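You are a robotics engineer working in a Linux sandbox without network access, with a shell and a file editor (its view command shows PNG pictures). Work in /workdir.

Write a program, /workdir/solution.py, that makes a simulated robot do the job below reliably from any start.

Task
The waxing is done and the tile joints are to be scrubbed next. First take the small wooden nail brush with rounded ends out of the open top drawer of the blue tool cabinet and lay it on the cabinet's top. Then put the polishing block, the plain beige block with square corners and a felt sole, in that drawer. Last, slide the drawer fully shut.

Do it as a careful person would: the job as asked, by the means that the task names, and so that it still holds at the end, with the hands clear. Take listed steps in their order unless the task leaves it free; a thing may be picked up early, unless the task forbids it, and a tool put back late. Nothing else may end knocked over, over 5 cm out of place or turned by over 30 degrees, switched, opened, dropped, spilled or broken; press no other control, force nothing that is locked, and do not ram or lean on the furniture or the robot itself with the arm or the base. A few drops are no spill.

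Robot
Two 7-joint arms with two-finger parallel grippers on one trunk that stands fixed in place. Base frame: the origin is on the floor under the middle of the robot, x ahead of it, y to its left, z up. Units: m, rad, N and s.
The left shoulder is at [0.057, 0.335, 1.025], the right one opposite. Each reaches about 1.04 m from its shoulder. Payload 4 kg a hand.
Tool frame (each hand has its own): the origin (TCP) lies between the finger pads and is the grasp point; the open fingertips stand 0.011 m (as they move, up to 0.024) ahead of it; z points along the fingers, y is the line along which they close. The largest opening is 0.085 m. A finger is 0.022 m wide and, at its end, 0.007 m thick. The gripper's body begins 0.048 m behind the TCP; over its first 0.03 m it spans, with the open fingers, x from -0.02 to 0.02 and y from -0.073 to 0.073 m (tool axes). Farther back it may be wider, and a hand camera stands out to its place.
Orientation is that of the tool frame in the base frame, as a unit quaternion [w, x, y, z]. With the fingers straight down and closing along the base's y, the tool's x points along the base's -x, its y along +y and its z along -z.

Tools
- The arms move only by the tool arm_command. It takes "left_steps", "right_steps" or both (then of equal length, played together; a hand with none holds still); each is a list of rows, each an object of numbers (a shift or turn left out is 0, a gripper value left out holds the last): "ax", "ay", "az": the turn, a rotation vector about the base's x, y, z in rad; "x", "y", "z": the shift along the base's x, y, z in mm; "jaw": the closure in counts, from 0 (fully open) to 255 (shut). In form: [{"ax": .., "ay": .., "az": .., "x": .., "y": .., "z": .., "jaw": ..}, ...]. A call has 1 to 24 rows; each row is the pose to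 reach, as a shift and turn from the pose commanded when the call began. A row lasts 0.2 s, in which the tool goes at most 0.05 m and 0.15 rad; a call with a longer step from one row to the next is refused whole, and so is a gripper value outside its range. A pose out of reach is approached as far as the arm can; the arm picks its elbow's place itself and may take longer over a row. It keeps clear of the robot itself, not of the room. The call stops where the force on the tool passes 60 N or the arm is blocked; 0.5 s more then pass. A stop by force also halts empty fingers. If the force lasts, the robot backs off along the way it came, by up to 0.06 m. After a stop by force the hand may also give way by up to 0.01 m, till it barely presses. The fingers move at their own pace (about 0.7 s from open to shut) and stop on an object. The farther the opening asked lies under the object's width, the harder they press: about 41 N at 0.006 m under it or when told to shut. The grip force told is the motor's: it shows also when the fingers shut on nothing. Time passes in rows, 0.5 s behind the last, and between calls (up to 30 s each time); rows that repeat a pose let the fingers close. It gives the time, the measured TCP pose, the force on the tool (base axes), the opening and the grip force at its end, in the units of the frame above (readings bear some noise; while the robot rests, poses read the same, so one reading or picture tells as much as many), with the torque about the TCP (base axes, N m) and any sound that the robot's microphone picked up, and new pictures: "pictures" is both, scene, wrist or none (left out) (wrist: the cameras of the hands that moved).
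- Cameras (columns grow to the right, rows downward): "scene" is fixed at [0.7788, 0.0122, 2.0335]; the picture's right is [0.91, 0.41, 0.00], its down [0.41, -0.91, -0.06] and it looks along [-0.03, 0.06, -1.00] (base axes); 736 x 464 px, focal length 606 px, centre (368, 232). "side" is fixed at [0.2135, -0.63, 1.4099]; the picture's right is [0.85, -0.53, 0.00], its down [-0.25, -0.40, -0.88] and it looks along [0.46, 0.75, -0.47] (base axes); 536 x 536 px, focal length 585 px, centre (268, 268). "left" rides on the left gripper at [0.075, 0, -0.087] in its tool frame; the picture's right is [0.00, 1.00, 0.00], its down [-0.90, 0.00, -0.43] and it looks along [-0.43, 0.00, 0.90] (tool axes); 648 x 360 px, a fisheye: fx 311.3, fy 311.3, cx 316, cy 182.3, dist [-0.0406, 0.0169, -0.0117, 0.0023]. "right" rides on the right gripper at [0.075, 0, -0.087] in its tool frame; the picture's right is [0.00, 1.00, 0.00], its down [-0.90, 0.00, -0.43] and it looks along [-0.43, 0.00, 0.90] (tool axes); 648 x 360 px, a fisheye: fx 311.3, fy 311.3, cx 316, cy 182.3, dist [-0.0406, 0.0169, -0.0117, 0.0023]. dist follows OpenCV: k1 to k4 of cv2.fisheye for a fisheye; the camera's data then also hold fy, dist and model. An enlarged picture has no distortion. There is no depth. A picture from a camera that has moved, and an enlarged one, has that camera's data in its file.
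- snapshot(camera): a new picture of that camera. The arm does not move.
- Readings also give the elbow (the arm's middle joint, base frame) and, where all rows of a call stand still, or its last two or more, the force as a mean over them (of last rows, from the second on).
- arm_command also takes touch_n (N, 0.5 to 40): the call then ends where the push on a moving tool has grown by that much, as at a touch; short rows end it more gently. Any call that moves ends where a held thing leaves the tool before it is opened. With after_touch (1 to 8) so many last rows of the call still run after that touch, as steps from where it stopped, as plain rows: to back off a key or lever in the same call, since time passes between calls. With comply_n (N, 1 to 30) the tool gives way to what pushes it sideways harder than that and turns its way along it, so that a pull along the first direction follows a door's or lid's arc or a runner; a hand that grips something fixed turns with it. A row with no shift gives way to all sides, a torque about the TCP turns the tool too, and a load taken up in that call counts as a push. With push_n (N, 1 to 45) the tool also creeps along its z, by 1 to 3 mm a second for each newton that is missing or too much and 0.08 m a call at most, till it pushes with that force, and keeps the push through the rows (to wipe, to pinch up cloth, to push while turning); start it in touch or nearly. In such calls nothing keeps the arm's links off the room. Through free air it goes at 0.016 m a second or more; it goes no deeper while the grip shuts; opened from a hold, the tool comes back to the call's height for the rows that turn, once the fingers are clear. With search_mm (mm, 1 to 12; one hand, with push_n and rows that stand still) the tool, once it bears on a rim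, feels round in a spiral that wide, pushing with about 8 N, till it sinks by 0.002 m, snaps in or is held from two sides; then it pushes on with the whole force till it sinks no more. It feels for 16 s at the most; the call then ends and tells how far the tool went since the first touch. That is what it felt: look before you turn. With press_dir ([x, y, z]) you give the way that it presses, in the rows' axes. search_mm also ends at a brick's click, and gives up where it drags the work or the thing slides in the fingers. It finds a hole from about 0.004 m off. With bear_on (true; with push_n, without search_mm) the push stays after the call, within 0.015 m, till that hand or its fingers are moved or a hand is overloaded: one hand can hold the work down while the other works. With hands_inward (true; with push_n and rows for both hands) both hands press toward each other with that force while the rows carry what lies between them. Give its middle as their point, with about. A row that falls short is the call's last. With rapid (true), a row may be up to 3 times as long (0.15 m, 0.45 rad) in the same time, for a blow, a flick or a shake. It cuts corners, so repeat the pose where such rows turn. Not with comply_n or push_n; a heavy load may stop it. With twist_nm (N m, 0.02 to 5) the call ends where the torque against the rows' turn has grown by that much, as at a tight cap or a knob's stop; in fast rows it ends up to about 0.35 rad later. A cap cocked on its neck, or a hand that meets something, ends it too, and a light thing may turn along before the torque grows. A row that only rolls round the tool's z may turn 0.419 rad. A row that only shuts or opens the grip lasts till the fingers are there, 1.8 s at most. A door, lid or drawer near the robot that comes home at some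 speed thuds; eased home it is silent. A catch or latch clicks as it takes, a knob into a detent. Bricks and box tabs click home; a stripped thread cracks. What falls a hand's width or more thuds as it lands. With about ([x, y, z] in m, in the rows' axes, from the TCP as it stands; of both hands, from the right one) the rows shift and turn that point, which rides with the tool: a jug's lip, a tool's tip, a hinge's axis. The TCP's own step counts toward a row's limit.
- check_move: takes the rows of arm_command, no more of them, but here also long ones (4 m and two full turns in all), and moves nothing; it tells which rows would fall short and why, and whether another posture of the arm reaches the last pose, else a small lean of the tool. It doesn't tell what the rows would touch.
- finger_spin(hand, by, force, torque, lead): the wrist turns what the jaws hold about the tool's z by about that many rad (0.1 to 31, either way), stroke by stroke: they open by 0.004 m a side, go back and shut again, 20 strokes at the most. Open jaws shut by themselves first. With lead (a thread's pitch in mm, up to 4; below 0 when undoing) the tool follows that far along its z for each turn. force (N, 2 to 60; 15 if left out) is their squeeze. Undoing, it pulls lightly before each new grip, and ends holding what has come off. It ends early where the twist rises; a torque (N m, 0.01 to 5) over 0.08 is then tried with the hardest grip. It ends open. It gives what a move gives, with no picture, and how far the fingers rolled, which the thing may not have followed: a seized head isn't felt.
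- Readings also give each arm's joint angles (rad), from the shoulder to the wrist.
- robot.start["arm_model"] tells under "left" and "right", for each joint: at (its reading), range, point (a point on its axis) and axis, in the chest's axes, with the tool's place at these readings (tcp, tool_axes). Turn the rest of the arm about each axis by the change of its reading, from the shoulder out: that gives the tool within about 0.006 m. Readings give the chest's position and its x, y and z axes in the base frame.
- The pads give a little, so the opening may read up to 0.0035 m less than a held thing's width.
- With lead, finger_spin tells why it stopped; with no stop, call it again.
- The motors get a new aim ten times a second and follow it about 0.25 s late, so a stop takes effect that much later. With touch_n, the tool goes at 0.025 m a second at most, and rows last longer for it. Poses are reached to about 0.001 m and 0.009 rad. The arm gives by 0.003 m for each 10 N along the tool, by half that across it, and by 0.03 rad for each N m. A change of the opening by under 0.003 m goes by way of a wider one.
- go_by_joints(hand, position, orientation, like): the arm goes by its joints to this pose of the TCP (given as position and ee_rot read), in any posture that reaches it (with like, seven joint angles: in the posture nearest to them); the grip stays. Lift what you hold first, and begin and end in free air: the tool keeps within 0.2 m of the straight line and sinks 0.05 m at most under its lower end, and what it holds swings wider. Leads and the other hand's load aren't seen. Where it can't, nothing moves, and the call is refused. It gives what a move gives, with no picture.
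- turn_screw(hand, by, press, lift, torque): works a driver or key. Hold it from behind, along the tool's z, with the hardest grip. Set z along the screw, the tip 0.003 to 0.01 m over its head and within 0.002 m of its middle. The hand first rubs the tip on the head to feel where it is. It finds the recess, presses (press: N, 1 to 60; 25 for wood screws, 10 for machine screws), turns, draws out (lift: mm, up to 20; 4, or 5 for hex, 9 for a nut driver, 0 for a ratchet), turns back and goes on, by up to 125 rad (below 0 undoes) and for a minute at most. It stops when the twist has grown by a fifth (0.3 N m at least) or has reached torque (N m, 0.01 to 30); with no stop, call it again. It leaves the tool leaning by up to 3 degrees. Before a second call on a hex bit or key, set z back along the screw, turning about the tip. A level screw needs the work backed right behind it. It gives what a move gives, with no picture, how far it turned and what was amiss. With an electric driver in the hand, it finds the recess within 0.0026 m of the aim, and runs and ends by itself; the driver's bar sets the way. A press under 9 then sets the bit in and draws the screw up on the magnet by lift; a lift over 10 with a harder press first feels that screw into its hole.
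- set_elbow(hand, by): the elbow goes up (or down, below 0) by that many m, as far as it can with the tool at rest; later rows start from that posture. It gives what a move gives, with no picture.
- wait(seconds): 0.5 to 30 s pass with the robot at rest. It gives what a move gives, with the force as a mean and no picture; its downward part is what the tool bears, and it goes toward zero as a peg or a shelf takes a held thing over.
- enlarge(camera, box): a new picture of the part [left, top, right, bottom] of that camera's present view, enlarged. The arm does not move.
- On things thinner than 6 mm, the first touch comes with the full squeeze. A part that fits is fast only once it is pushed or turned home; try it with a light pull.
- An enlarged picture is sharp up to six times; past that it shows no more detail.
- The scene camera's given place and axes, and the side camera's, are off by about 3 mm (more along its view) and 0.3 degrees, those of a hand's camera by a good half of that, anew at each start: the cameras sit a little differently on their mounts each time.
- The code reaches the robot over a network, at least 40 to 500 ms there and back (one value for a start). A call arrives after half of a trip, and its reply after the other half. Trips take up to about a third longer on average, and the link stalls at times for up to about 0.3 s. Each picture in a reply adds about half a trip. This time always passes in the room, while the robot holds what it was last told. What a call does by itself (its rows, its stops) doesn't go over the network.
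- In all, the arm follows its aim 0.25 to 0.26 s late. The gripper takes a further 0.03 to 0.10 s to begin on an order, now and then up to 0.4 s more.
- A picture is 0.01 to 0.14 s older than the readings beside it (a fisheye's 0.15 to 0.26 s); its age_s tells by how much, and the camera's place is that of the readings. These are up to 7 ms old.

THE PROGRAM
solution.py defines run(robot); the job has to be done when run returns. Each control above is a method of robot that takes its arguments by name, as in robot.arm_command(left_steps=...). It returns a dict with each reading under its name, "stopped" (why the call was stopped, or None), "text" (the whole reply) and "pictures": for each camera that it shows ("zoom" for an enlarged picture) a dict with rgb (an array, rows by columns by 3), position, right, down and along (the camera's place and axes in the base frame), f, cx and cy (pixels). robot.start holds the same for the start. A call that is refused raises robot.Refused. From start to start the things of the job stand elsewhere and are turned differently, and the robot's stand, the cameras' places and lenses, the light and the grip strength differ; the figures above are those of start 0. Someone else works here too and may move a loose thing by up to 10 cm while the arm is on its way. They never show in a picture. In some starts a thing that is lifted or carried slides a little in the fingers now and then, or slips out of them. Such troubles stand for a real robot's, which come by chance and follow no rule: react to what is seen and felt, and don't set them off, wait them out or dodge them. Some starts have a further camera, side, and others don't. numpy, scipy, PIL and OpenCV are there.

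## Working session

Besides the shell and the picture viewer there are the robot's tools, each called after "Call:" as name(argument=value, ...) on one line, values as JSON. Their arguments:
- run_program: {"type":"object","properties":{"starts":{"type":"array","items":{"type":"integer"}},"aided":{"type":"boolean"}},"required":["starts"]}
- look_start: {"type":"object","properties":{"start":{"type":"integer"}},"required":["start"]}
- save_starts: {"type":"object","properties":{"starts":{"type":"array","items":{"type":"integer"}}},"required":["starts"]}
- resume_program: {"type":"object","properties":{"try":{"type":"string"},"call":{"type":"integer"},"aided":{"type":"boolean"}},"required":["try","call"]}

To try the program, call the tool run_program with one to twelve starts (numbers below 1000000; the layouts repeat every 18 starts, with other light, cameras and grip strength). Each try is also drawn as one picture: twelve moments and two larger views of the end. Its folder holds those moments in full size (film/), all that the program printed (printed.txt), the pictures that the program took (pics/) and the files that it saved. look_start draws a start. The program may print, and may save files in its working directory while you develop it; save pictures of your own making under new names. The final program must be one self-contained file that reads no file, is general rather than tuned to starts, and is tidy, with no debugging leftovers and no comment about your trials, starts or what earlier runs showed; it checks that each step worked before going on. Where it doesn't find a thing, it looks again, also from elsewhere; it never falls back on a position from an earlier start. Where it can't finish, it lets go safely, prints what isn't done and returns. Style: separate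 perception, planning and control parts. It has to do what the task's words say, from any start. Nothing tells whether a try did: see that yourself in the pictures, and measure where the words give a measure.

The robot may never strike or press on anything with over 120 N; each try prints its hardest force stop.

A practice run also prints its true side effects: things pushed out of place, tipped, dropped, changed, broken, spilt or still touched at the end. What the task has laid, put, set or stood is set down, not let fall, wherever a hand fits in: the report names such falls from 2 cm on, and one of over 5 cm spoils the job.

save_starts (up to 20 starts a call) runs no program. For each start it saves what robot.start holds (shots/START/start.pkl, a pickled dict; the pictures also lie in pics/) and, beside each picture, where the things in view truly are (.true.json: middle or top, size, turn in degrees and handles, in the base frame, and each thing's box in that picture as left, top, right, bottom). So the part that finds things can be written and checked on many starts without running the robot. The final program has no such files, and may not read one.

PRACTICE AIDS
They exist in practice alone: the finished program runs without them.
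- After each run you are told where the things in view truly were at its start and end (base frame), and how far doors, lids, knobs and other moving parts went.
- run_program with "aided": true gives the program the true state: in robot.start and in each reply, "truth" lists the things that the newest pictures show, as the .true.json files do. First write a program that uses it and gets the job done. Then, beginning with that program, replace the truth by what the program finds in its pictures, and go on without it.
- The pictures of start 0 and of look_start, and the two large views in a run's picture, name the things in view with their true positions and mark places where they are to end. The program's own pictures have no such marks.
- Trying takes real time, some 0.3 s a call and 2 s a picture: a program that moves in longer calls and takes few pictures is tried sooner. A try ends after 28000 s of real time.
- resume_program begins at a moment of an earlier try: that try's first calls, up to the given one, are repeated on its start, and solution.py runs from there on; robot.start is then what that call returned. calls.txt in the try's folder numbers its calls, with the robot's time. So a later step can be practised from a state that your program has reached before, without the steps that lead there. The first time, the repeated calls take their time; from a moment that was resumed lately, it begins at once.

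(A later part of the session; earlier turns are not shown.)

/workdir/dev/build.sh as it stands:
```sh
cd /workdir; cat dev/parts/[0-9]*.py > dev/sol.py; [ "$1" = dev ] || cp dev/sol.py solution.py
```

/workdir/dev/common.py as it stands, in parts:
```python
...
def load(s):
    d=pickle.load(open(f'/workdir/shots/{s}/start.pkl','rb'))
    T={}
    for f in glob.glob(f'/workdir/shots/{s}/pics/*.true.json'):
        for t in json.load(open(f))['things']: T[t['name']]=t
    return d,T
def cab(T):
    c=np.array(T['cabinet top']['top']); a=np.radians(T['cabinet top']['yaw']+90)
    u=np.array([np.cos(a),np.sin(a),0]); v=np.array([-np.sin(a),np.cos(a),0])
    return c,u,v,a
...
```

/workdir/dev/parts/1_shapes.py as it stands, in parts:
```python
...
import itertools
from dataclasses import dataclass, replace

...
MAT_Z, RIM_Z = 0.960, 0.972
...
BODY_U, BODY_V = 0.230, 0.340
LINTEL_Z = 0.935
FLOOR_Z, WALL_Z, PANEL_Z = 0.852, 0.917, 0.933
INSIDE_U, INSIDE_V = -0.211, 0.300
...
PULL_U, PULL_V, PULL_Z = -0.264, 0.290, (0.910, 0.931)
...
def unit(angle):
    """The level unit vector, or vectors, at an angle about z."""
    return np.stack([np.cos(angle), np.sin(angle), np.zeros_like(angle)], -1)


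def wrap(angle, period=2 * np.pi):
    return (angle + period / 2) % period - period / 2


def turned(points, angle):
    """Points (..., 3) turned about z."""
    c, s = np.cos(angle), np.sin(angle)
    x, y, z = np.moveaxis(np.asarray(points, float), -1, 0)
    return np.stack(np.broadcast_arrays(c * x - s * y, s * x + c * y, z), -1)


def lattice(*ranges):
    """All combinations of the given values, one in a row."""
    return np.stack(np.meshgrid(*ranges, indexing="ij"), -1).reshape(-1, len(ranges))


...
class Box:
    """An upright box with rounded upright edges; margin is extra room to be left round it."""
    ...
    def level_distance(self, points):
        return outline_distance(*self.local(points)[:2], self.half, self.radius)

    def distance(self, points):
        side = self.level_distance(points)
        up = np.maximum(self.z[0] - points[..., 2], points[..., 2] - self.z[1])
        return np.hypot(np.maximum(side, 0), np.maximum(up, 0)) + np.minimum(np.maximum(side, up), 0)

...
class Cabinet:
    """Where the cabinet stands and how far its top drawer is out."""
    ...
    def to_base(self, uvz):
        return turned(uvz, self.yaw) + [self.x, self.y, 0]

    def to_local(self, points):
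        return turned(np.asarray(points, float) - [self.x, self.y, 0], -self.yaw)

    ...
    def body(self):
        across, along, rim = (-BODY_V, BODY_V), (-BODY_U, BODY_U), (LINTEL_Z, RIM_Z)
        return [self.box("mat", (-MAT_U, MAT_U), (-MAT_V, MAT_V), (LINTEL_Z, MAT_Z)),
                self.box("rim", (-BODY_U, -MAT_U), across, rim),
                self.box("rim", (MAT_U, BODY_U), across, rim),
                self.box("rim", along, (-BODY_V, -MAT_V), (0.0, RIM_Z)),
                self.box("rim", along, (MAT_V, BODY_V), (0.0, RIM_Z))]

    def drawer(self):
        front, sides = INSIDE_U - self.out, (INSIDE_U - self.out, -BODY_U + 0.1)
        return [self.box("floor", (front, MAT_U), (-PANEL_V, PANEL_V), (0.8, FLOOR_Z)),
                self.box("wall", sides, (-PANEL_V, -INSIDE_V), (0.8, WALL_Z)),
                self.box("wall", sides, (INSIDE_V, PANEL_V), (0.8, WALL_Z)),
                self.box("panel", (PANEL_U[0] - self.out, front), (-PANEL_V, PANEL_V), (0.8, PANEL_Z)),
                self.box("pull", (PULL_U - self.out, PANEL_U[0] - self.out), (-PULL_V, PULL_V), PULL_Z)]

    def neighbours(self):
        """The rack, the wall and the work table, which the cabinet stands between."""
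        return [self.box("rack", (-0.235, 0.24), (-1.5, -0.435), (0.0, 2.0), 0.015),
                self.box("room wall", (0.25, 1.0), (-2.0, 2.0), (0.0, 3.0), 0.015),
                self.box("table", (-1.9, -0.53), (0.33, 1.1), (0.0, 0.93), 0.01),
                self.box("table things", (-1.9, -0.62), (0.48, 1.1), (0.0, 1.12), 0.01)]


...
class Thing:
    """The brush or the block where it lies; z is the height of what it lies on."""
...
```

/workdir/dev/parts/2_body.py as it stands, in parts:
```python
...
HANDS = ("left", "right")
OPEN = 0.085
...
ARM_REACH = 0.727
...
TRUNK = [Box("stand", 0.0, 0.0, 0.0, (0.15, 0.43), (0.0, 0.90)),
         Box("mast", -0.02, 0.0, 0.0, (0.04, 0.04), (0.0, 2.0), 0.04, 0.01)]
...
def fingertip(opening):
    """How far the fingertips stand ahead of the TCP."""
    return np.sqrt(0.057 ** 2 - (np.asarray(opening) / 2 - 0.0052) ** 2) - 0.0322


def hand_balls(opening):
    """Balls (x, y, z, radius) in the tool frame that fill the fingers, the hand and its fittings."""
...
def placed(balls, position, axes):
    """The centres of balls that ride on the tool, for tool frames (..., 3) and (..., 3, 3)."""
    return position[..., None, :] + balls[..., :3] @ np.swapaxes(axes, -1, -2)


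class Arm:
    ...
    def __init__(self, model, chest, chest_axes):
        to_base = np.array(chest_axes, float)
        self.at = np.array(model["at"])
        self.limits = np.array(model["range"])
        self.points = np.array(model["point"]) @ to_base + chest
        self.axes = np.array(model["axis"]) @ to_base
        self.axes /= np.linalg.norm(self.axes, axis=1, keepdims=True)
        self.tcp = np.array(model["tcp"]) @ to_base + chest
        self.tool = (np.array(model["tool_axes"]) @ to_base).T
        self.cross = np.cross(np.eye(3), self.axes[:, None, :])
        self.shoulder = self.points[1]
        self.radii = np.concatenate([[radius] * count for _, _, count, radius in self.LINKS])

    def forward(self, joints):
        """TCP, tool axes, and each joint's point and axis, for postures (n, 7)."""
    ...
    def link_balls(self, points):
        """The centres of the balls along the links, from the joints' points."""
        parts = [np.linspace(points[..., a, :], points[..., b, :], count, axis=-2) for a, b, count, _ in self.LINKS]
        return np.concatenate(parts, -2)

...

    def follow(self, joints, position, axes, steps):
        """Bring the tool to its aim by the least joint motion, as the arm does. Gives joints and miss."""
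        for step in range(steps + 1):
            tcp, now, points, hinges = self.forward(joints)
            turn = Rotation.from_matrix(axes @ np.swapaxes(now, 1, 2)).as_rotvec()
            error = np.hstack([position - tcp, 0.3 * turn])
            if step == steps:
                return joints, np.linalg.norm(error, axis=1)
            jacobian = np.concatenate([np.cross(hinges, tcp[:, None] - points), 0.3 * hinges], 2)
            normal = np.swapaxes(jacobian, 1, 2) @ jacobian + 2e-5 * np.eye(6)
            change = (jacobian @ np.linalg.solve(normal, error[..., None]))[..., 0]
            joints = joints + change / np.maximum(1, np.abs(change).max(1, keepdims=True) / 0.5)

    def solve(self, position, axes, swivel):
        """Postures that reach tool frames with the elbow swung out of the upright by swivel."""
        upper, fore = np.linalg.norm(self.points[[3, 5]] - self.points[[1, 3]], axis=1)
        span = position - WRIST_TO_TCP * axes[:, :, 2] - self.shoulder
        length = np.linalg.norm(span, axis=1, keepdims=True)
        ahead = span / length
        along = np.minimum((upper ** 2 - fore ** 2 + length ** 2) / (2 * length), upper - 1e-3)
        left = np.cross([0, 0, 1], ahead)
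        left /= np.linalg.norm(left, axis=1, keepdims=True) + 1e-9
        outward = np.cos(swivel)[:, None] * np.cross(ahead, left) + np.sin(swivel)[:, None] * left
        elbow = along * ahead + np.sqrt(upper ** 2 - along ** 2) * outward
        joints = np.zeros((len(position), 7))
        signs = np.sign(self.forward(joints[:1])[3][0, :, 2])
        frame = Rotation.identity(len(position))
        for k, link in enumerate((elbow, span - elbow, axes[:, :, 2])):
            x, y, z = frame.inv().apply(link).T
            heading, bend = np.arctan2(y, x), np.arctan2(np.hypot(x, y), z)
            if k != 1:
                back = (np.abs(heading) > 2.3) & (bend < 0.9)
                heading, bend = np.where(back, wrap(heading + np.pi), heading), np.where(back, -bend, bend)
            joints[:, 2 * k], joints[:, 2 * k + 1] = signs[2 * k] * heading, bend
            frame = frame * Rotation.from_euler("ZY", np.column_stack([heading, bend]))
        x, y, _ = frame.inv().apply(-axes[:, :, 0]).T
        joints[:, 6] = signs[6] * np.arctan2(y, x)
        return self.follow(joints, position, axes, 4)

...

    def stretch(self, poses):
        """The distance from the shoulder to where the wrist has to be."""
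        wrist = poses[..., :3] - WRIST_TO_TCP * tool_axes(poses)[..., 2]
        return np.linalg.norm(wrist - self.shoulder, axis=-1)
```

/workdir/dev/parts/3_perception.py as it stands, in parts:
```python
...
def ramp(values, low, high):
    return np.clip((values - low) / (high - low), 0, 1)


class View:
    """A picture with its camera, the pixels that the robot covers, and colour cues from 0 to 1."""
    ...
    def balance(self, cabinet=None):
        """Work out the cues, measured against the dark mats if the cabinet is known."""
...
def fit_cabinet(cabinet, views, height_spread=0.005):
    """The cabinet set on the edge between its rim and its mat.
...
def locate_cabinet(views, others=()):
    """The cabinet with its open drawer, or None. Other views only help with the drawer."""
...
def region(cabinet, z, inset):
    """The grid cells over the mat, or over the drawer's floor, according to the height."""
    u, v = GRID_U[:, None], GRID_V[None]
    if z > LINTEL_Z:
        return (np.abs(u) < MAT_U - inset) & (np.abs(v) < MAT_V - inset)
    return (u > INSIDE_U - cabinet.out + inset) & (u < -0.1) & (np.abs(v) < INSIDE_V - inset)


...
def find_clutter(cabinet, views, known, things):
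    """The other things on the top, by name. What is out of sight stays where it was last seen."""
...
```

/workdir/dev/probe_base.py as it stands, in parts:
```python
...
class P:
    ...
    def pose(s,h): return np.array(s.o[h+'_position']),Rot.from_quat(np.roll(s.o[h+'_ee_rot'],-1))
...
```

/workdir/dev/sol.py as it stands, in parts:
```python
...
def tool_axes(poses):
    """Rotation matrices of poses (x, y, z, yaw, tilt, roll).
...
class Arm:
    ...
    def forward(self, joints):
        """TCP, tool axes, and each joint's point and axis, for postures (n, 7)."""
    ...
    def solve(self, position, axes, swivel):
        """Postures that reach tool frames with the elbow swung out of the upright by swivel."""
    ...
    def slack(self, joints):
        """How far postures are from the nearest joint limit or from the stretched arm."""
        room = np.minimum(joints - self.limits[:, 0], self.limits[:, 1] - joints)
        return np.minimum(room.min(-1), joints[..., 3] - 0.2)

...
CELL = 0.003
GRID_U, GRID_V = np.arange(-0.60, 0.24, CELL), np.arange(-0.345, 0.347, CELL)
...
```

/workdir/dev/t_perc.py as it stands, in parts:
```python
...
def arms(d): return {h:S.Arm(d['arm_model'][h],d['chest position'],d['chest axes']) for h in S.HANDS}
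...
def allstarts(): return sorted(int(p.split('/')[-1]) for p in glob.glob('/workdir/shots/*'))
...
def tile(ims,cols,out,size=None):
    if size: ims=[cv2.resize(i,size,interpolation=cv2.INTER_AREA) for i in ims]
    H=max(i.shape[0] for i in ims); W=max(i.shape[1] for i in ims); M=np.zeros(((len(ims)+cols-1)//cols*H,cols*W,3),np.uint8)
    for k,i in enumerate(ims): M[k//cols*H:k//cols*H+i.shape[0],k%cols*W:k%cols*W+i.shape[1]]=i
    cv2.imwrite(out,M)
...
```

```bash
cd /workdir
cat > dev/t_kin.py <<'E'
from t_perc import *
np.set_printoptions(precision=3)
for s in range(18):
    d,T=load(s); A=arms(d); c,u,v,a=cab(T)
    print(s,d['chest position'],[np.round(A[h].shoulder,3) for h in S.HANDS],np.round(c,3),round(np.degrees(a)),d['left_position'],d['right_position'],d['left_joint angles'][6],d['right_joint angles'][6])
d,T=load(0); A=arms(d)
for h in S.HANDS:
    arm=A[h]; print(arm.limits.T); print(arm.points); print(arm.forward(np.zeros((1,7)))[0:2], arm.forward(np.zeros((1,7)))[3])
    P=np.array([[.7,.1,1.0,y,t,0] for y in(-2.5,-1,0,1,2.5) for t in (0.,.8)])
    for sw in (0,.6):
        q,miss=arm.solve(P[:,:3],S.tool_axes(P),np.full(len(P),sw)); print(h,sw); print(np.column_stack([P[:,3:5],q,miss,arm.slack(q)]))
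E
python dev/t_kin.py
```

```text
0 [-0.0001, 0.0001, 1.0246] [array([0.057, 0.335, 1.025]), array([ 0.063, -0.334,  1.025])] [0.918 0.1   0.96 ] 0 [0.4084, 0.2117, 1.148] [0.3654, -0.0903, 1.1861] 2.519 2.47
1 [0.0001, -0.0, 1.0248] [array([0.061, 0.335, 1.025]), array([ 0.063, -0.334,  1.025])] [0.918 0.15  0.96 ] 0 [0.3596, 0.2865, 1.1734] [0.3664, -0.085, 1.1481] 3.002 2.459
2 [0.0, 0.0001, 1.0246] [array([0.063, 0.335, 1.025]), array([ 0.06 , -0.335,  1.025])] [0.968 0.1   0.96 ] 0 [0.3464, 0.147, 1.17] [0.4233, -0.1801, 1.148] 2.578 2.635
3 [0.0001, 0.0, 1.0248] [array([0.06 , 0.335, 1.025]), array([ 0.063, -0.334,  1.025])] [0.968 0.15  0.96 ] 0 [0.3802, 0.2585, 1.148] [0.361, -0.1066, 1.1479] 2.916 2.496
4 [-0.0001, 0.0, 1.0247] [array([0.057, 0.334, 1.025]), array([ 0.063, -0.334,  1.025])] [0.918 0.1   0.96 ] 0 [0.4018, 0.2236, 1.1483] [0.3671, -0.0824, 1.148] 2.559 2.466
5 [0.0, -0.0001, 1.0247] [array([0.056, 0.333, 1.025]), array([ 0.063, -0.334,  1.025])] [0.918 0.1   0.96 ] 0 [0.3794, 0.2596, 1.1802] [0.3705, -0.0661, 1.1745] 2.506 2.431
6 [0.0001, 0.0002, 1.0248] [array([0.063, 0.335, 1.025]), array([ 0.063, -0.334,  1.025])] [0.968 0.1   0.96 ] 0 [0.3219, 0.1944, 1.197] [0.365, -0.0909, 1.186] 2.669 2.47
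7 [-0.0, -0.0, 1.0249] [array([0.057, 0.334, 1.025]), array([ 0.063, -0.335,  1.025])] [0.968 0.1   0.96 ] 0 [0.4011, 0.2248, 1.148] [0.3406, -0.1601, 1.1824] 2.354 2.601
8 [-0.0001, 0.0001, 1.0249] [array([0.065, 0.332, 1.025]), array([ 0.063, -0.334,  1.025])] [0.918 0.1   0.96 ] 0 [0.317, 0.2027, 1.2363] [0.362, -0.1024, 1.1481] 2.648 2.496
9 [-0.0, 0.0, 1.0247] [array([0.062, 0.335, 1.025]), array([ 0.063, -0.334,  1.025])] [0.918 0.1   0.96 ] 0 [0.329, 0.1822, 1.1836] [0.3575, -0.1171, 1.148] 2.644 2.517
10 [0.0001, 0.0002, 1.0248] [array([0.06 , 0.336, 1.025]), array([ 0.063, -0.335,  1.025])] [ 0.861 -0.154  0.96 ] -45 [0.4269, 0.1709, 1.1485] [0.3566, -0.1194, 1.1478] 2.59 2.501
11 [0.0, -0.0, 1.0248] [array([0.062, 0.335, 1.025]), array([ 0.064, -0.334,  1.025])] [0.918 0.15  0.96 ] 0 [0.3301, 0.1807, 1.1836] [0.3708, -0.0632, 1.1779] 2.641 2.435
12 [-0.0001, 0.0, 1.0248] [array([0.06 , 0.335, 1.025]), array([ 0.063, -0.334,  1.025])] [0.968 0.15  0.96 ] 0 [0.3812, 0.257, 1.1902] [0.3598, -0.1088, 1.1479] 2.913 2.51
13 [-0.0002, 0.0, 1.0247] [array([0.064, 0.327, 1.025]), array([ 0.063, -0.334,  1.025])] [0.918 0.15  0.96 ] 0 [0.3914, 0.2416, 1.1481] [0.3685, -0.0753, 1.178] 2.299 2.454
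14 [-0.0001, 0.0002, 1.025] [array([0.062, 0.335, 1.025]), array([ 0.063, -0.334,  1.025])] [0.918 0.1   0.96 ] 0 [0.3274, 0.185, 1.1881] [0.3656, -0.0882, 1.148] 2.649 2.475
15 [-0.0001, -0.0003, 1.0249] [array([0.059, 0.335, 1.025]), array([ 0.063, -0.334,  1.025])] [0.649 0.72  0.96 ] 45 [0.3451, 0.4199, 1.2138] [0.4592, 0.0223, 1.1478] -2.833 2.421
16 [-0.0, -0.0001, 1.0249] [array([0.057, 0.334, 1.025]), array([ 0.063, -0.334,  1.025])] [0.918 0.15  0.96 ] 0 [0.3913, 0.2413, 1.1819] [0.3655, -0.0893, 1.1979] 2.737 2.473
17 [-0.0, 0.0001, 1.0246] [array([0.064, 0.334, 1.025]), array([ 0.055, -0.327,  1.025])] [ 0.5   -0.718  0.96 ] 270 [0.4573, -0.0504, 1.1479] [0.3509, -0.4149, 1.1721] 2.361 -2.468
[[-3.054 -2.199 -3.054  0.035 -3.054 -2.042 -3.054]
 [ 3.054  2.199  3.054  2.531  3.054  2.042  3.054]]
[[0.06  0.33  0.896]
 [0.057 0.335 1.025]
 [0.107 0.372 1.226]
 [0.158 0.4   1.428]
 [0.323 0.274 1.448]
 [0.408 0.212 1.457]
 [0.408 0.212 1.29 ]]
(array([[0.06 , 0.329, 2.069]]), array([[[-1.,  0.,  0.],
        [-0., -1.,  0.],
        [ 0.,  0.,  1.]]])) [[[ 0.  0. -1.]
  [ 0.  1.  0.]
  [-0. -0.  1.]
  [-0.  1. -0.]
  [-0.  0.  1.]
  [-0.  1. -0.]
  [ 0.  0.  1.]]]
left 0
[[-2.5    0.     0.343  1.193  0.004 -0.045 -0.004  1.993  2.157  0.002 -0.245]
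 [-2.5    0.8    0.071  1.28   0.114  0.136 -0.695  2.229  2.159  0.116 -0.187]
 [-1.     0.     0.343  1.195  0.004 -0.05  -0.004  1.996  0.657  0.002 -0.25 ]
 [-1.     0.8    0.079  0.624 -0.003  1.446 -0.954  0.772  1.531  0.     1.085]
 [ 0.     0.     0.343  1.197  0.004 -0.053 -0.005  1.997 -0.343  0.002 -0.253]
 [ 0.     0.8    0.503  0.533  0.004  1.614  0.956  0.433 -1.275  0.     0.917]
 [ 1.     0.     0.343  1.197  0.004 -0.053 -0.005  1.997 -1.343  0.002 -0.253]
 [ 1.     0.8    0.674  1.001 -0.001  0.684  0.795  1.565 -1.724  0.     0.477]
 [ 2.5    0.     0.343  1.194  0.004 -0.048 -0.004  1.994 -2.843  0.002 -0.248]
 [ 2.5    0.8    0.475  1.303 -0.14   0.127  0.32   2.469 -2.835  0.184 -0.427]]
left 0.6
[[-2.5    0.     0.381  1.23  -0.59  -0.132  0.62   2.018  2.199  0.003 -0.332]
 [-2.5    0.8    0.088  1.3   -0.577  0.136 -0.097  2.212  2.048  0.113 -0.17 ]
 [-1.     0.     0.381  1.229 -0.59  -0.13   0.62   2.017  0.699  0.003 -0.33 ]
 [-1.     0.8   -0.379  0.791 -0.862  1.425 -0.018  0.55   0.882  0.     1.106]
 [ 0.     0.     0.381  1.229 -0.59  -0.129  0.62   2.017 -0.301  0.003 -0.329]
 [ 0.     0.8   -0.042  0.726 -0.927  1.592  1.53   0.897 -1.534  0.     0.939]
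 [ 1.     0.     0.381  1.229 -0.59  -0.129  0.62   2.017 -1.301  0.003 -0.329]
 [ 1.     0.8    0.496  1.074 -0.668  0.667  1.343  1.761 -1.834  0.     0.281]
 [ 2.5    0.     0.381  1.229 -0.59  -0.131  0.62   2.018 -2.801  0.003 -0.331]
 [ 2.5    0.8    0.501  1.25  -0.867  0.127  0.885  2.464 -3.023  0.196 -0.422]]
[[-3.054 -2.199 -3.054  0.035 -3.054 -2.042 -3.054]
 [ 3.054  2.199  3.054  2.531  3.054  2.042  3.054]]
[[ 0.06  -0.33   0.896]
 [ 0.063 -0.334  1.025]
 [ 0.099 -0.316  1.231]
 [ 0.128 -0.288  1.438]
 [ 0.284 -0.155  1.476]
 [ 0.365 -0.09   1.495]
 [ 0.365 -0.09   1.328]]
(array([[ 0.06 , -0.329,  2.069]]), array([[[-1., -0., -0.],
        [ 0., -1., -0.],
        [-0., -0.,  1.]]])) [[[ 0.  0.  1.]
  [-0.  1.  0.]
  [ 0. -0. -1.]
  [-0.  1.  0.]
  [ 0.  0. -1.]
  [ 0.  1.  0.]
  [ 0.  0. -1.]]]
right 0
[[-2.5    0.     0.597  1.155  0.005  0.141 -0.     1.842 -3.083  0.088 -0.059]
 [-2.5    0.8    0.62   1.32  -0.007  0.118  0.051  2.499 -3.076  0.277 -0.457]
 [-1.     0.     0.597  1.155  0.005  0.141 -0.     1.842 -1.583  0.088 -0.059]
 [-1.     0.8    0.901  1.278 -0.04   0.139  0.79   1.877 -1.683  0.096 -0.061]
 [ 0.     0.     0.597  1.155  0.005  0.141 -0.     1.842 -0.583  0.088 -0.059]
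 [ 0.     0.8    0.796  0.801 -0.002  1.098  0.802  0.797 -1.245  0.     0.898]
 [ 1.     0.     0.597  1.155  0.005  0.141 -0.     1.842  0.417  0.088 -0.059]
 [ 1.     0.8    0.433  0.74  -0.003  1.223 -0.746  0.598  1.069  0.     1.023]
 [ 2.5    0.     0.597  1.155  0.005  0.141 -0.     1.842  1.917  0.088 -0.059]
 [ 2.5    0.8    0.312  1.293  0.08   0.131 -0.75   2.075  1.939  0.156 -0.069]]
right 0.6
[[-2.5    0.     0.611  1.15   0.661  0.141 -0.599  1.872 -3.011  0.091 -0.059]
 [-2.5    0.8    0.554  1.263  0.904  0.118 -0.629  2.492 -2.846  0.28  -0.45 ]
 [-1.     0.     0.61   1.15   0.661  0.141 -0.599  1.872 -1.511  0.091 -0.059]
 [-1.     0.8    0.912  1.286  0.596  0.139  0.193  1.869 -1.611  0.097 -0.061]
 [ 0.     0.     0.61   1.15   0.661  0.141 -0.599  1.872 -0.511  0.091 -0.059]
 [ 0.     0.8    1.132  0.878  0.756  1.118 -0.047  0.665 -0.751  0.     0.918]
 [ 1.     0.     0.611  1.15   0.661  0.141 -0.598  1.872  0.489  0.091 -0.059]
 [ 1.     0.8    0.822  0.832  0.798  1.244 -1.393  0.944  1.335  0.     1.044]
 [ 2.5    0.     0.611  1.15   0.661  0.141 -0.599  1.872  1.989  0.091 -0.059]
 [ 2.5    0.8    0.335  1.271  0.625  0.131 -1.367  2.132  1.93   0.15  -0.09 ]]
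```

```bash
cd /workdir; cat > dev/parts/4_planning.py <<'E'
# ======================================================================================
# Planning
# ======================================================================================

SUPPORTS = ("mat", "floor")
SWIVELS = np.array([0.0, -0.35, 0.35, -0.7, 0.7, -1.05, 1.05])
TIP_GAP = 0.0045
LIFT = 0.036
UP = np.array([0, 0, 1, 0, 0, 0])


@dataclass
class Scene:
    """What is known of the cabinet and of the things on it and in it, by name."""
    cabinet: Cabinet
    clutter: dict = field(default_factory=dict)
    things: dict = field(default_factory=dict)

    def loose(self, without=None):
        boxes = [*self.clutter.values(), *(thing.box() for thing in self.things.values() if thing.kind != without)]
        return boxes + [bottle_head(box) for box in boxes if box.name == "bottle"]

    def boxes(self, without=None):
        return self.cabinet.body() + self.cabinet.drawer() + self.cabinet.neighbours() + self.loose(without)


def bottle_head(bottle):
    return replace(bottle, name="trigger", half=(0.07, 0.03), z=(bottle.z[0] + 0.16, bottle.z[1]), radius=0.03)


def clearance(centres, radii, boxes, enough=0.08):
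    """The least gap between each set of balls (n, m, 3) and the boxes.

    Heights are known better than places, so a gap to the mat or the drawer's floor counts fourfold.
    """
    room = np.full(len(centres), enough)
    middle = centres.mean(1)
    spread = (np.linalg.norm(centres - middle[:, None], axis=2) + radii).max(1)
    for box in boxes:
        close = box.distance(middle) - spread - box.margin < enough
        if close.any():
            gap = (box.distance(centres[close]) - radii).min(1) - box.margin
            room[close] = np.minimum(room[close], gap * (4 if box.name in SUPPORTS else 1))
    return room


def tool_clearance(balls, poses, boxes):
    """The least gap between the boxes and balls that ride on the tool, for poses (..., 6)."""
    flat = np.reshape(poses, (-1, 6))
    return clearance(placed(balls, flat[:, :3], tool_axes(flat)), balls[:, 3], boxes).reshape(np.shape(poses)[:-1])


def crowding(room, least, ample):
    """A cost that grows from 0 with ample room to 1 with the least, and is endless below that."""
    return np.where(room < least, np.inf, ramp(room, ample, least) ** 2)


def along_path(corners, step=0.015, turn=0.08):
    """Poses along the straight legs between the corners, a step or a turn apart at most."""
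    poses = [np.asarray(corners[0], float)]
    for start, end in zip(corners[:-1], corners[1:]):
        change = np.asarray(end) - start
        count = int(np.ceil(max(np.linalg.norm(change[:3]) / step, np.linalg.norm(change[3:]) / turn, 1e-6)))
        poses += list(np.linspace(start, end, count + 1)[1:])
    return np.array(poses)


@dataclass(frozen=True)
class Hold:
    """How a thing sits in the fingers: with the tool at this tilt it is level, its middle ahead of and below the TCP."""
    kind: Kind
    rest: Rest
    tilt: float
    ahead: float
    below: float
    opening: float

    @property
    def width(self):
        return self.rest.size[1]

    def balls(self):
        half = np.array(self.rest.size) / 2 - 0.004
        points = lattice(np.linspace(-1, 1, 5), (-1, 0, 1), (-1, 1)) * half + [self.ahead, 0, -self.below]
        return np.column_stack([points @ tool_axes([0, 0, 0, 0, self.tilt, 0]), np.full(len(points), 0.004)])

    def hand(self):
        """The balls of the hand, both open and closed on the thing."""
        return np.unique(np.vstack([hand_balls(self.opening), hand_balls(self.width)]), axis=0)

    def poses(self, feet, yaws):
        """The tool's poses with the thing standing at these places."""
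        points = feet - self.ahead * unit(yaws) + [0, 0, self.rest.size[2] / 2 + self.below]
        return np.column_stack([points, yaws, np.full(len(yaws), self.tilt), np.zeros(len(yaws))])

    def thing(self, pose, z):
        """The thing as it lies when the tool has set it down at this pose."""
        x, y, _ = pose[:3] + self.ahead * unit(pose[3])
        return Thing(self.kind, self.rest, x, y, z, pose[3])


@dataclass(frozen=True)
class Motion:
    """A hand's way through the corners of a path, and the posture that it starts in."""
    hand: str
    posture: np.ndarray
    path: np.ndarray
    cost: float


@dataclass(frozen=True)
class Pick:
    """The way in to a thing, ending in the grasp, and the way on to where it is set down."""
    thing: Thing
    hold: Hold
    approach: Motion
    carry: np.ndarray
    cost: float


def grasp_options(thing, boxes):
    """Ways to take a thing across its width: for each the grasp and near poses, the hold's figures and a cost.

    The jaws may be somewhat askew or rolled, as they turn the thing square when they close.
    """
    length, width, height = thing.rest.size
    options = lattice((0, np.pi), np.radians([0, -10, 10, -20, 20, -30, 30]), np.radians(np.arange(-30, 61, 7.5)),
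                      np.radians([0, -9, 9, -18, 18]), (0, 0.14 * length, 0.26 * length), (0, 0.011))
    end, skew, tilt, roll, shift, extra = options.T
    axis, lean = unit(thing.yaw + end), np.where(tilt < 0, -1, 1)
    turns = np.column_stack([thing.yaw + end + skew, tilt, roll])
    axes = tool_axes(np.column_stack([np.zeros((len(tilt), 3)), turns]))
    closed = hand_balls(width)
    tips = placed(closed, np.zeros(3), axes)[..., 2] - closed[:, 3]
    highest_tip = np.maximum(tips[:, closed[:, 1] > 0].min(1), tips[:, closed[:, 1] < 0].min(1))
    found = []
    for opening in np.minimum(OPEN, width + np.array([0.016, 0.025, 0.035])):
        spread = hand_balls(opening)
        lowest = np.minimum(tips.min(1), (placed(spread, np.zeros(3), axes)[..., 2] - spread[:, 3]).min(1))
        rise = TIP_GAP + extra - lowest
        overlap = height - rise - highest_tip
        ahead, below = 0.008 * np.sin(tilt) + lean * shift, (rise - height / 2) / np.cos(roll)
        beside = (below * np.sin(roll))[:, None] * unit(turns[:, 0] + np.pi / 2)
        grasp = np.column_stack([thing.foot - ahead[:, None] * axis - beside + rise[:, None] * UP[:3], turns])
        cost = (0.5 * (skew / 0.52) ** 2 + 1.2 * (roll / 0.31) ** 2 + 0.6 * (shift / 0.024) ** 2
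                + 0.4 * ramp(np.abs(tilt), 0.4, 1.05) ** 2 + 0.1 * (tilt < 0) + crowding(overlap, 0.008, 0.026)
                + crowding(tool_clearance(spread, grasp, [thing.box()]), 0.004, 0.012))
        keep = np.flatnonzero(np.isfinite(cost))
        both = np.unique(np.vstack([spread, closed]), axis=0)
        room = tool_clearance(both, grasp[keep], boxes)
        keep, room = keep[room > 0.003], room[room > 0.003]
        for slant in (0, 1):
            back = slant * np.clip(LIFT * np.tan(tilt[keep]), -0.02, 0.02)
            lift = LIFT + height - 0.034 + np.maximum(0, 0.01 * np.abs(roll[keep]))
            near = grasp[keep] + lift[:, None] * UP
            near[:, :3] -= back[:, None] * axis[keep]
            least = np.minimum(room, tool_clearance(both, np.stack([near, (near + grasp[keep]) / 2]), boxes).min(0))
            found.append((grasp[keep], near, np.column_stack([tilt, ahead, below, np.full(len(tilt), opening)])[keep],
                          cost[keep] + 2 * crowding(least, 0.003, 0.016)))
    return [np.concatenate(part) for part in zip(*found)]


class Planner:
    """Finds motions of one arm while the other stands still."""

    def __init__(self, hand, arms, joints, scene):
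        self.hand, self.arm, self.joints, self.scene = hand, arms[hand], np.array(joints[hand]), scene
        other, = (name for name in HANDS if name != hand)
        self.robot = TRUNK + [Box("arm", x, y, 0.0, (r, r), (z - r, z + r), r, 0.01)
                              for x, y, z, r in arms[other].hull(joints[other])]
        self.random = np.random.default_rng(0)
        self.spots = {}

    # ---- postures ----

    def unwound(self, poses):
        """Poses with yaws counted from straight out of the shoulder, as the wrist can't turn through the back."""
        poses = np.array(poses, float)
        outward = np.arctan2(poses[..., 1] - self.arm.shoulder[1], poses[..., 0] - self.arm.shoulder[0])
        poses[..., 3] = outward + wrap(poses[..., 3] - outward)
        return poses

    def reach_cost(self, poses):
        return crowding(ARM_REACH - self.arm.stretch(poses), 0.0, 0.04)

    def posture_cost(self, joints, boxes):
        """For postures (n, 7), how near they are to the joints' limits and how near the links are to the boxes."""
        links = self.arm.link_balls(self.arm.forward(joints)[2])
        room = np.minimum(clearance(links, self.arm.radii, boxes),
                          clearance(links[:, 4:], self.arm.radii[4:], self.robot))
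        return crowding(self.arm.slack(joints), 0.06, 0.3) + crowding(room, 0.015, 0.06)

    def postures(self, poses):
        """Postures (n, swivels, 7) for the poses; what is out of reach gives the posture of all zeros."""
        poses = np.repeat(np.reshape(poses, (-1, 6)), len(SWIVELS), 0)
        joints, miss = self.arm.solve(poses[:, :3], tool_axes(poses), np.resize(SWIVELS, len(poses)))
        return np.where(miss[:, None] < 0.001, joints, 0.0).reshape(-1, len(SWIVELS), 7)

    def follow_cost(self, starts, corners, boxes):
        """For each starting posture, the worst cost on the way through the corners."""
        poses = along_path(corners, 0.03, 0.15)
        joints, passed, miss = starts, [starts], np.zeros(len(starts))
        for position, axes in zip(poses[:, :3], tool_axes(poses)):
            joints, error = self.arm.follow(joints, position, axes, 3)
            passed.append(joints)
            miss = np.maximum(miss, error)
        jump = np.abs(np.diff(passed, axis=0)).max((0, 2))
        cost = self.posture_cost(np.concatenate(passed), boxes).reshape(len(passed), -1).max(0)
        return cost + crowding(-jump, -0.6, -0.3) + np.where(miss < 0.001, 0, np.inf)

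    def motion(self, corners, boxes):
        """The best posture to start in for a way through the corners."""
        starts = self.postures(corners[0])[0]
        cost = (self.follow_cost(starts, corners, boxes) + 0.15 * np.abs(SWIVELS)
                + 0.02 * np.abs(starts - self.joints).max(1))
        return Motion(self.hand, starts[cost.argmin()], np.array(corners), cost.min())

    # ---- through free air, by the joints ----

    def arm_clearance(self, joints):
        """The least gap between the whole arm and everything else, its own upper arm included."""
        tcp, axes, points, _ = self.arm.forward(joints)
        balls, links, radii = hand_balls(OPEN), self.arm.link_balls(points), self.arm.radii
        hand = placed(balls, tcp, axes)
        boxes = [replace(box, name="") for box in self.scene.boxes()]
        own = np.linalg.norm(hand[:, :, None] - links[:, None, :8], axis=3) - balls[:, 3:] - radii[:8]
        return np.min([clearance(hand, balls[:, 3], boxes + self.robot), clearance(links, radii, boxes),
                       clearance(links[:, 4:], radii[4:], self.robot), own.min((1, 2))], 0)

    def transit(self, goal):
        """Postures to pass on a clear way to the goal, which is the last of them, or None."""
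        ends = self.arm_clearance(np.array([self.joints, goal]))
        shares = np.linspace(0, 1, 13)[:, None]
        needed = np.minimum(0.03, np.minimum(ends[0] + 0.1 * shares, ends[1] + 0.1 * (2 - shares)) - 0.004)
        needed = np.concatenate([needed, np.minimum(0.03, ends[1] + 0.1 * (1 - shares) - 0.004)])[:, 0]
        for scatter, count in ((0.0, 1), (0.25, 60), (0.5, 120), (0.9, 200)):
            vias = (self.joints + goal) / 2 + scatter * self.random.normal(size=(count, 7))
            vias = vias[self.arm.slack(vias) > min(0.05, self.arm.slack((self.joints + goal) / 2) - 0.01)][:, None]
            ways = np.concatenate([self.joints + shares * (vias - self.joints), vias + shares * (goal - vias)], 1)
            spare = (self.arm_clearance(ways.reshape(-1, 7)).reshape(-1, len(needed)) - needed).min(1)
            length = np.linalg.norm(np.diff(ways, axis=1), axis=2).sum(1)
            if (spare >= 0).any():
                via = vias[np.where(spare >= 0, length, np.inf).argmin(), 0]
                return [via, goal] if scatter else [goal]
        return None

    def parking(self, camera):
        """Folded postures, the best first, that keep the arm off the work and out of the camera's sight of it."""
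        cabinet = self.scene.cabinet
        heading, upper, rise = lattice(np.arange(-2.4, 2.41, 0.2), (-0.4, -0.05), (0.0, 0.55)).T
        elbow, zero = np.pi / 2 - rise - upper, np.zeros(len(upper))
        joints = np.column_stack([self.arm.signs[0] * heading, upper, zero, elbow, zero,
                                  np.minimum(np.pi - upper - elbow, 1.85), zero])
        tcp, axes, points, _ = self.arm.forward(joints)
        marks = np.concatenate([points[:, 3:], tcp[:, None]], 1)
        work = cabinet.box("work", (PULL_U - cabinet.out - 0.1, BODY_U), (-BODY_V, BODY_V), (MAT_Z - 0.02, MAT_Z))
        shadows = marks + (marks - camera) * (marks[..., 2:] - MAT_Z) / (camera[2] - marks[..., 2:])
        own_side = (marks[..., 1] * np.sign(self.arm.shoulder[1])).min(1)
        cost = (3 * crowding(self.arm_clearance(joints), 0.035, 0.08) + ramp(own_side, 0.33, 0.1)
                + ramp(work.level_distance(marks).min(1), 0.25, -0.1) ** 2 * 2
                + ramp(work.level_distance(shadows).min(1), 0.08, -0.1) + ramp(-marks[..., 0].min(1), 0.0, 0.3)
                + 0.1 * np.abs(joints - self.joints)[:, :6].max(1))
        return joints[[k for k in np.argsort(cost)[:8] if np.isfinite(cost[k])]]

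    def best_stroke(self, paths, extra_costs, balls, boxes):
        """The best motion among paths of the tool that are given whole."""
        best = Motion(self.hand, self.joints, None, np.inf)
        for path, extra in zip(paths, extra_costs):
            path = np.array(path)
            path[:, 3] = self.unwound(path[0])[3]
            room = tool_clearance(balls, along_path(path), boxes + self.robot).min()
            cost = extra + crowding(room, 0.008, 0.03) + self.reach_cost(path).max()
            if cost < best.cost:
                motion = self.motion(path, self.scene.boxes())
                cost += motion.cost + crowding(self.arm_clearance(motion.posture[None])[0], 0.02, 0.05)
                if cost < best.cost:
                    best = replace(motion, cost=cost)
        return best

    # ---- looking and moving the drawer ----

    def lookout(self, u, v, z, tilt):
        """The motion to about this place over the drawer, from where the hand camera looks toward the cabinet."""
        cabinet, offsets = self.scene.cabinet, lattice((0, -0.05), (0, -0.08, 0.08), (0, 0.06), (0, -0.4, 0.4))
        paths = [[[*cabinet.to_base([u + du, v + dv, z + dz]), cabinet.yaw + turn - 1.5 * (v + dv), tilt, 0]]
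                 for du, dv, dz, turn in offsets]
        return self.best_stroke(paths, np.abs(offsets) @ [3, 3, 3, 1], hand_balls(OPEN), self.scene.boxes())

    def push(self, out):
        """The motion that pushes the drawer home with shut fingers: down before the pull, and along u."""
        cabinet, tip, paths, costs = self.scene.cabinet, fingertip(0.0), [], []
        for v, tilt in lattice((0, -0.08, 0.08, -0.16, 0.16, -0.23, 0.23), np.radians([25, 40, 12])):
            ahead, below = tip * np.sin(tilt) + 0.011 * np.cos(tilt), tip * np.cos(tilt) - 0.011 * np.sin(tilt)
            shut = np.array([PULL_U - ahead, v, np.mean(PULL_Z) + below - 0.002])
            points = shut - [[out + 0.03, 0, -0.09], [out + 0.03, 0, 0], [0, 0, 0]]
            paths.append([[*point, cabinet.yaw, tilt, 0] for point in cabinet.to_base(points)])
            costs.append(3 * abs(v) + abs(tilt - np.radians(25)))
        boxes = cabinet.body() + cabinet.neighbours() + self.scene.loose()
        return self.best_stroke(paths, costs, hand_balls(0.0), [box for box in boxes if box.z[1] > PANEL_Z])

    def pull(self, out):
        """The motion that draws the drawer this far out with shut fingers hooked behind its front."""
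        cabinet, paths, costs = self.scene.cabinet, [], []
        for v in (0, -0.08, 0.08, -0.16, 0.16, -0.23, 0.23):
            start, end, z = INSIDE_U - cabinet.out + 0.03, INSIDE_U - out + 0.011, PANEL_Z - 0.002
            points = [(start, v, z + 0.1), (start, v, z), (end, v, z)]
            paths.append([[*point, cabinet.yaw, 0, 0] for point in cabinet.to_base(points)])
            costs.append(3 * abs(v))
        return self.best_stroke(paths, costs, hand_balls(0.0),
                                cabinet.body() + cabinet.neighbours() + self.scene.loose())

    # ---- carrying and setting down ----

    def route(self, start, end, hold, boxes):
        """Two corners between two poses that carry a held thing clear of the boxes, and the cost."""
        corners = np.array([start, start, end, end])
        corners[1:3, 2] = max(start[2], end[2]) + 0.016
        for corner in corners[1:3]:
            for _ in range(12):
                if self.arm.stretch(corner) > ARM_REACH - 0.012:
                    corner[:3] -= 0.005 * unit(self.unwound([*corner[:3], 0, 0, 0])[3] * 0 + np.arctan2(*(corner[:2] - self.arm.shoulder[:2])[::-1]))
        shares = np.concatenate([np.linspace(0, 1, 8), 1 + np.linspace(0, 1, 18)[1:], 2 + np.linspace(0, 1, 8)[1:]])
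        blend = np.maximum(0, 1 - np.abs(shares[:, None] - np.arange(4)))
        hand, held, boxes = hold.hand(), hold.balls(), boxes + self.robot
        best, best_cost = corners, np.inf
        for scatter, count in ((0.0, 1), (0.03, 40), (0.03, 40), (0.015, 30)):
            tries = np.tile(best, (count, 1, 1))
            tries[:, 1:3, :3] += scatter * self.random.normal(size=(count, 2, 3))
            poses = blend @ tries
            rooms = np.stack([tool_clearance(hand, poses, boxes), tool_clearance(held, poses, boxes) + 0.004,
                              0.4 * (ARM_REACH - self.arm.stretch(poses)) + 0.003]).min(0)
            tight = np.maximum(0, 0.02 - rooms) / 0.017
            cost = (tight ** 2).max(1) + (tight ** 2).mean(1) + 100 * (tight.max(1) > 1)
            cost += 0.5 * np.linalg.norm(np.diff(tries[..., :3], axis=1), axis=2).sum(1) + 2 * tries[:, 1:3, 2].max(1)
            cost -= 2 * corners[1, 2]
            if cost.min() < best_cost:
                best, best_cost, worst = tries[cost.argmin()], cost.min(), tight[cost.argmin()]
            if worst.max() < max(0.25, worst[[0, -1]].max() + 0.02) and worst.max() <= 1:
                break
        return best[1:3], best_cost if best_cost < 100 else np.inf

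    def places(self, hold, z, keep_free):
        """Poses at which the hand can set a held thing down on the top or in the drawer, and costs, the best first."""
        key = (hold.rest, z, round(hold.tilt, 3), round(hold.ahead, 2), round(hold.opening, 2))
        if key not in self.spots:
            feet, yaws, cost = self.free_spots(hold, z, keep_free)
            poses = hold.poses(feet, yaws)
            cost = cost + self.reach_cost(poses + LIFT * UP)
            order = np.argsort(cost)[:400]
            order = order[np.isfinite(cost[order])]
            room = tool_clearance(hold.hand(), poses[order], self.scene.boxes(hold.kind) + self.robot)
            cost = cost[order] + 2 * crowding(room, 0.006, 0.017)
            ranks = np.argsort(cost)[:np.isfinite(cost).sum()]
            self.spots[key] = feet[order[ranks]], yaws[order[ranks]], cost[ranks]
        feet, yaws, cost = self.spots[key]
        return hold.poses(feet, yaws), cost

    def free_spots(self, hold, z, keep_free):
        """Places and turns at which a thing has room round it, with costs."""
        if (hold.rest, z) not in self.spots:
            cabinet = self.scene.cabinet
            us = np.arange(-0.195, 0.1, 0.012) if z > LINTEL_Z else np.arange(INSIDE_U - cabinet.out + 0.03, -0.25, 0.012)
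            u, v, turn = lattice(us, np.arange(-0.3, 0.301, 0.015), np.radians([0, -20, 20, -45, 45, -75, 75, -115, 115, -150, 150])).T
            feet = cabinet.to_base(np.column_stack([u, v, np.full(len(u), z)]))
            yaws = np.arctan2(*(feet - self.arm.shoulder)[:, 1::-1].T) + turn
            edge = lattice(np.linspace(-0.5, 0.5, 5), (-0.5, 0.5), [0]) * hold.rest.size
            outline = cabinet.to_local(feet[:, None] + turned(edge[None], yaws[:, None]))
            rooms = [room_map[np.clip(np.round((outline[..., 0] - GRID_U[0]) / CELL).astype(int), 0, len(GRID_U) - 1),
                              np.clip(np.round((outline[..., 1] - GRID_V[0]) / CELL).astype(int), 0, len(GRID_V) - 1)].min(1)
                     for room_map in self.room_maps(hold.kind, z, keep_free)]
            cost = 2 * crowding(rooms[0], 0.007, 0.035) + 3 * ramp(rooms[1], 0.03, 0.0) + 0.15 * np.abs(turn)
            keep = np.isfinite(cost)
            self.spots[hold.rest, z] = feet[keep], yaws[keep], cost[keep]
        return self.spots[hold.rest, z]

    def room_maps(self, kind, z, keep_free):
        """On the cabinet's grid, the distance to the nearest edge or thing, and to the room to be kept free."""
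        cabinet = self.scene.cabinet
        cells = cabinet.to_base(lattice(GRID_U, GRID_V, [z]).reshape(len(GRID_U), -1, 3))
        inside = region(cabinet, z, 0.0) & ((z > LINTEL_Z) | (GRID_U[:, None] < -BODY_U + 0.01))
        room = cv2.distanceTransform(inside.astype(np.uint8), cv2.DIST_L2, 5) * CELL + 0.003 * inside
        for box in self.scene.loose(kind):
            if (box.z[0] > LINTEL_Z) == (z > LINTEL_Z):
                room = np.minimum(room, box.level_distance(cells) - box.margin)
        kept = np.ones(cells.shape[:2], np.uint8)
        for *centre, radius in keep_free:
            u, v, _ = cabinet.to_local(centre)
            cv2.circle(kept, (round((v - GRID_V[0]) / CELL), round((u - GRID_U[0]) / CELL)), round(radius / CELL), 0, -1)
        return room, cv2.distanceTransform(kept, cv2.DIST_L2, 5) * CELL

    def carries(self, hold, start, z, keep_free, count):
        """A few different paths, with their costs, from the start to setting the held thing down."""
        poses, cost = self.places(hold, z, keep_free)
        cost = cost + 0.8 * np.linalg.norm(poses[:, :2] - start[:2], axis=1) + 0.1 * np.abs(poses[:, 3] - start[3])
        for _ in range(count):
            if not np.isfinite(cost).any():
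                return
            place, own = poses[cost.argmin()], cost.min()
            cost = np.where(np.abs(poses - place) @ [10, 10, 0, 1, 0, 0] < 0.9, np.inf, cost)
            above = place + LIFT * UP
            vias, way = self.route(start, above, hold, self.scene.boxes(hold.kind))
            if np.isfinite(way):
                yield np.array([start, *vias, above, place]), own + way

    def carry(self, hold, start, z, keep_free):
        """The best motion from the present posture to setting the held thing down."""
        best = Motion(self.hand, self.joints, None, np.inf)
        for path, cost in self.carries(hold, self.unwound(start), z, keep_free, 6):
            cost += self.follow_cost(self.joints[None], path, self.scene.boxes(hold.kind))[0]
            if cost < best.cost:
                best = Motion(self.hand, self.joints, path, cost)
        return best

    # ---- picking ----

    def standoff(self, via, hold):
        """A pose in free air behind a corner of a path, or None."""
        back = np.append(-tool_axes(via)[:, 2], np.zeros(3))
        poses = np.array([via + a * back + b * UP for a, b in
                          ((0.05, 0.02), (0.09, 0.0), (0.02, 0.06), (0.1, 0.04), (0.16, 0.02), (0.16, 0.08))])
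        boxes = [replace(box, name="") for box in self.scene.boxes()] + self.robot
        way = tool_clearance(hand_balls(hold.opening), np.linspace(via, poses, 8)[1:], boxes).min(0)
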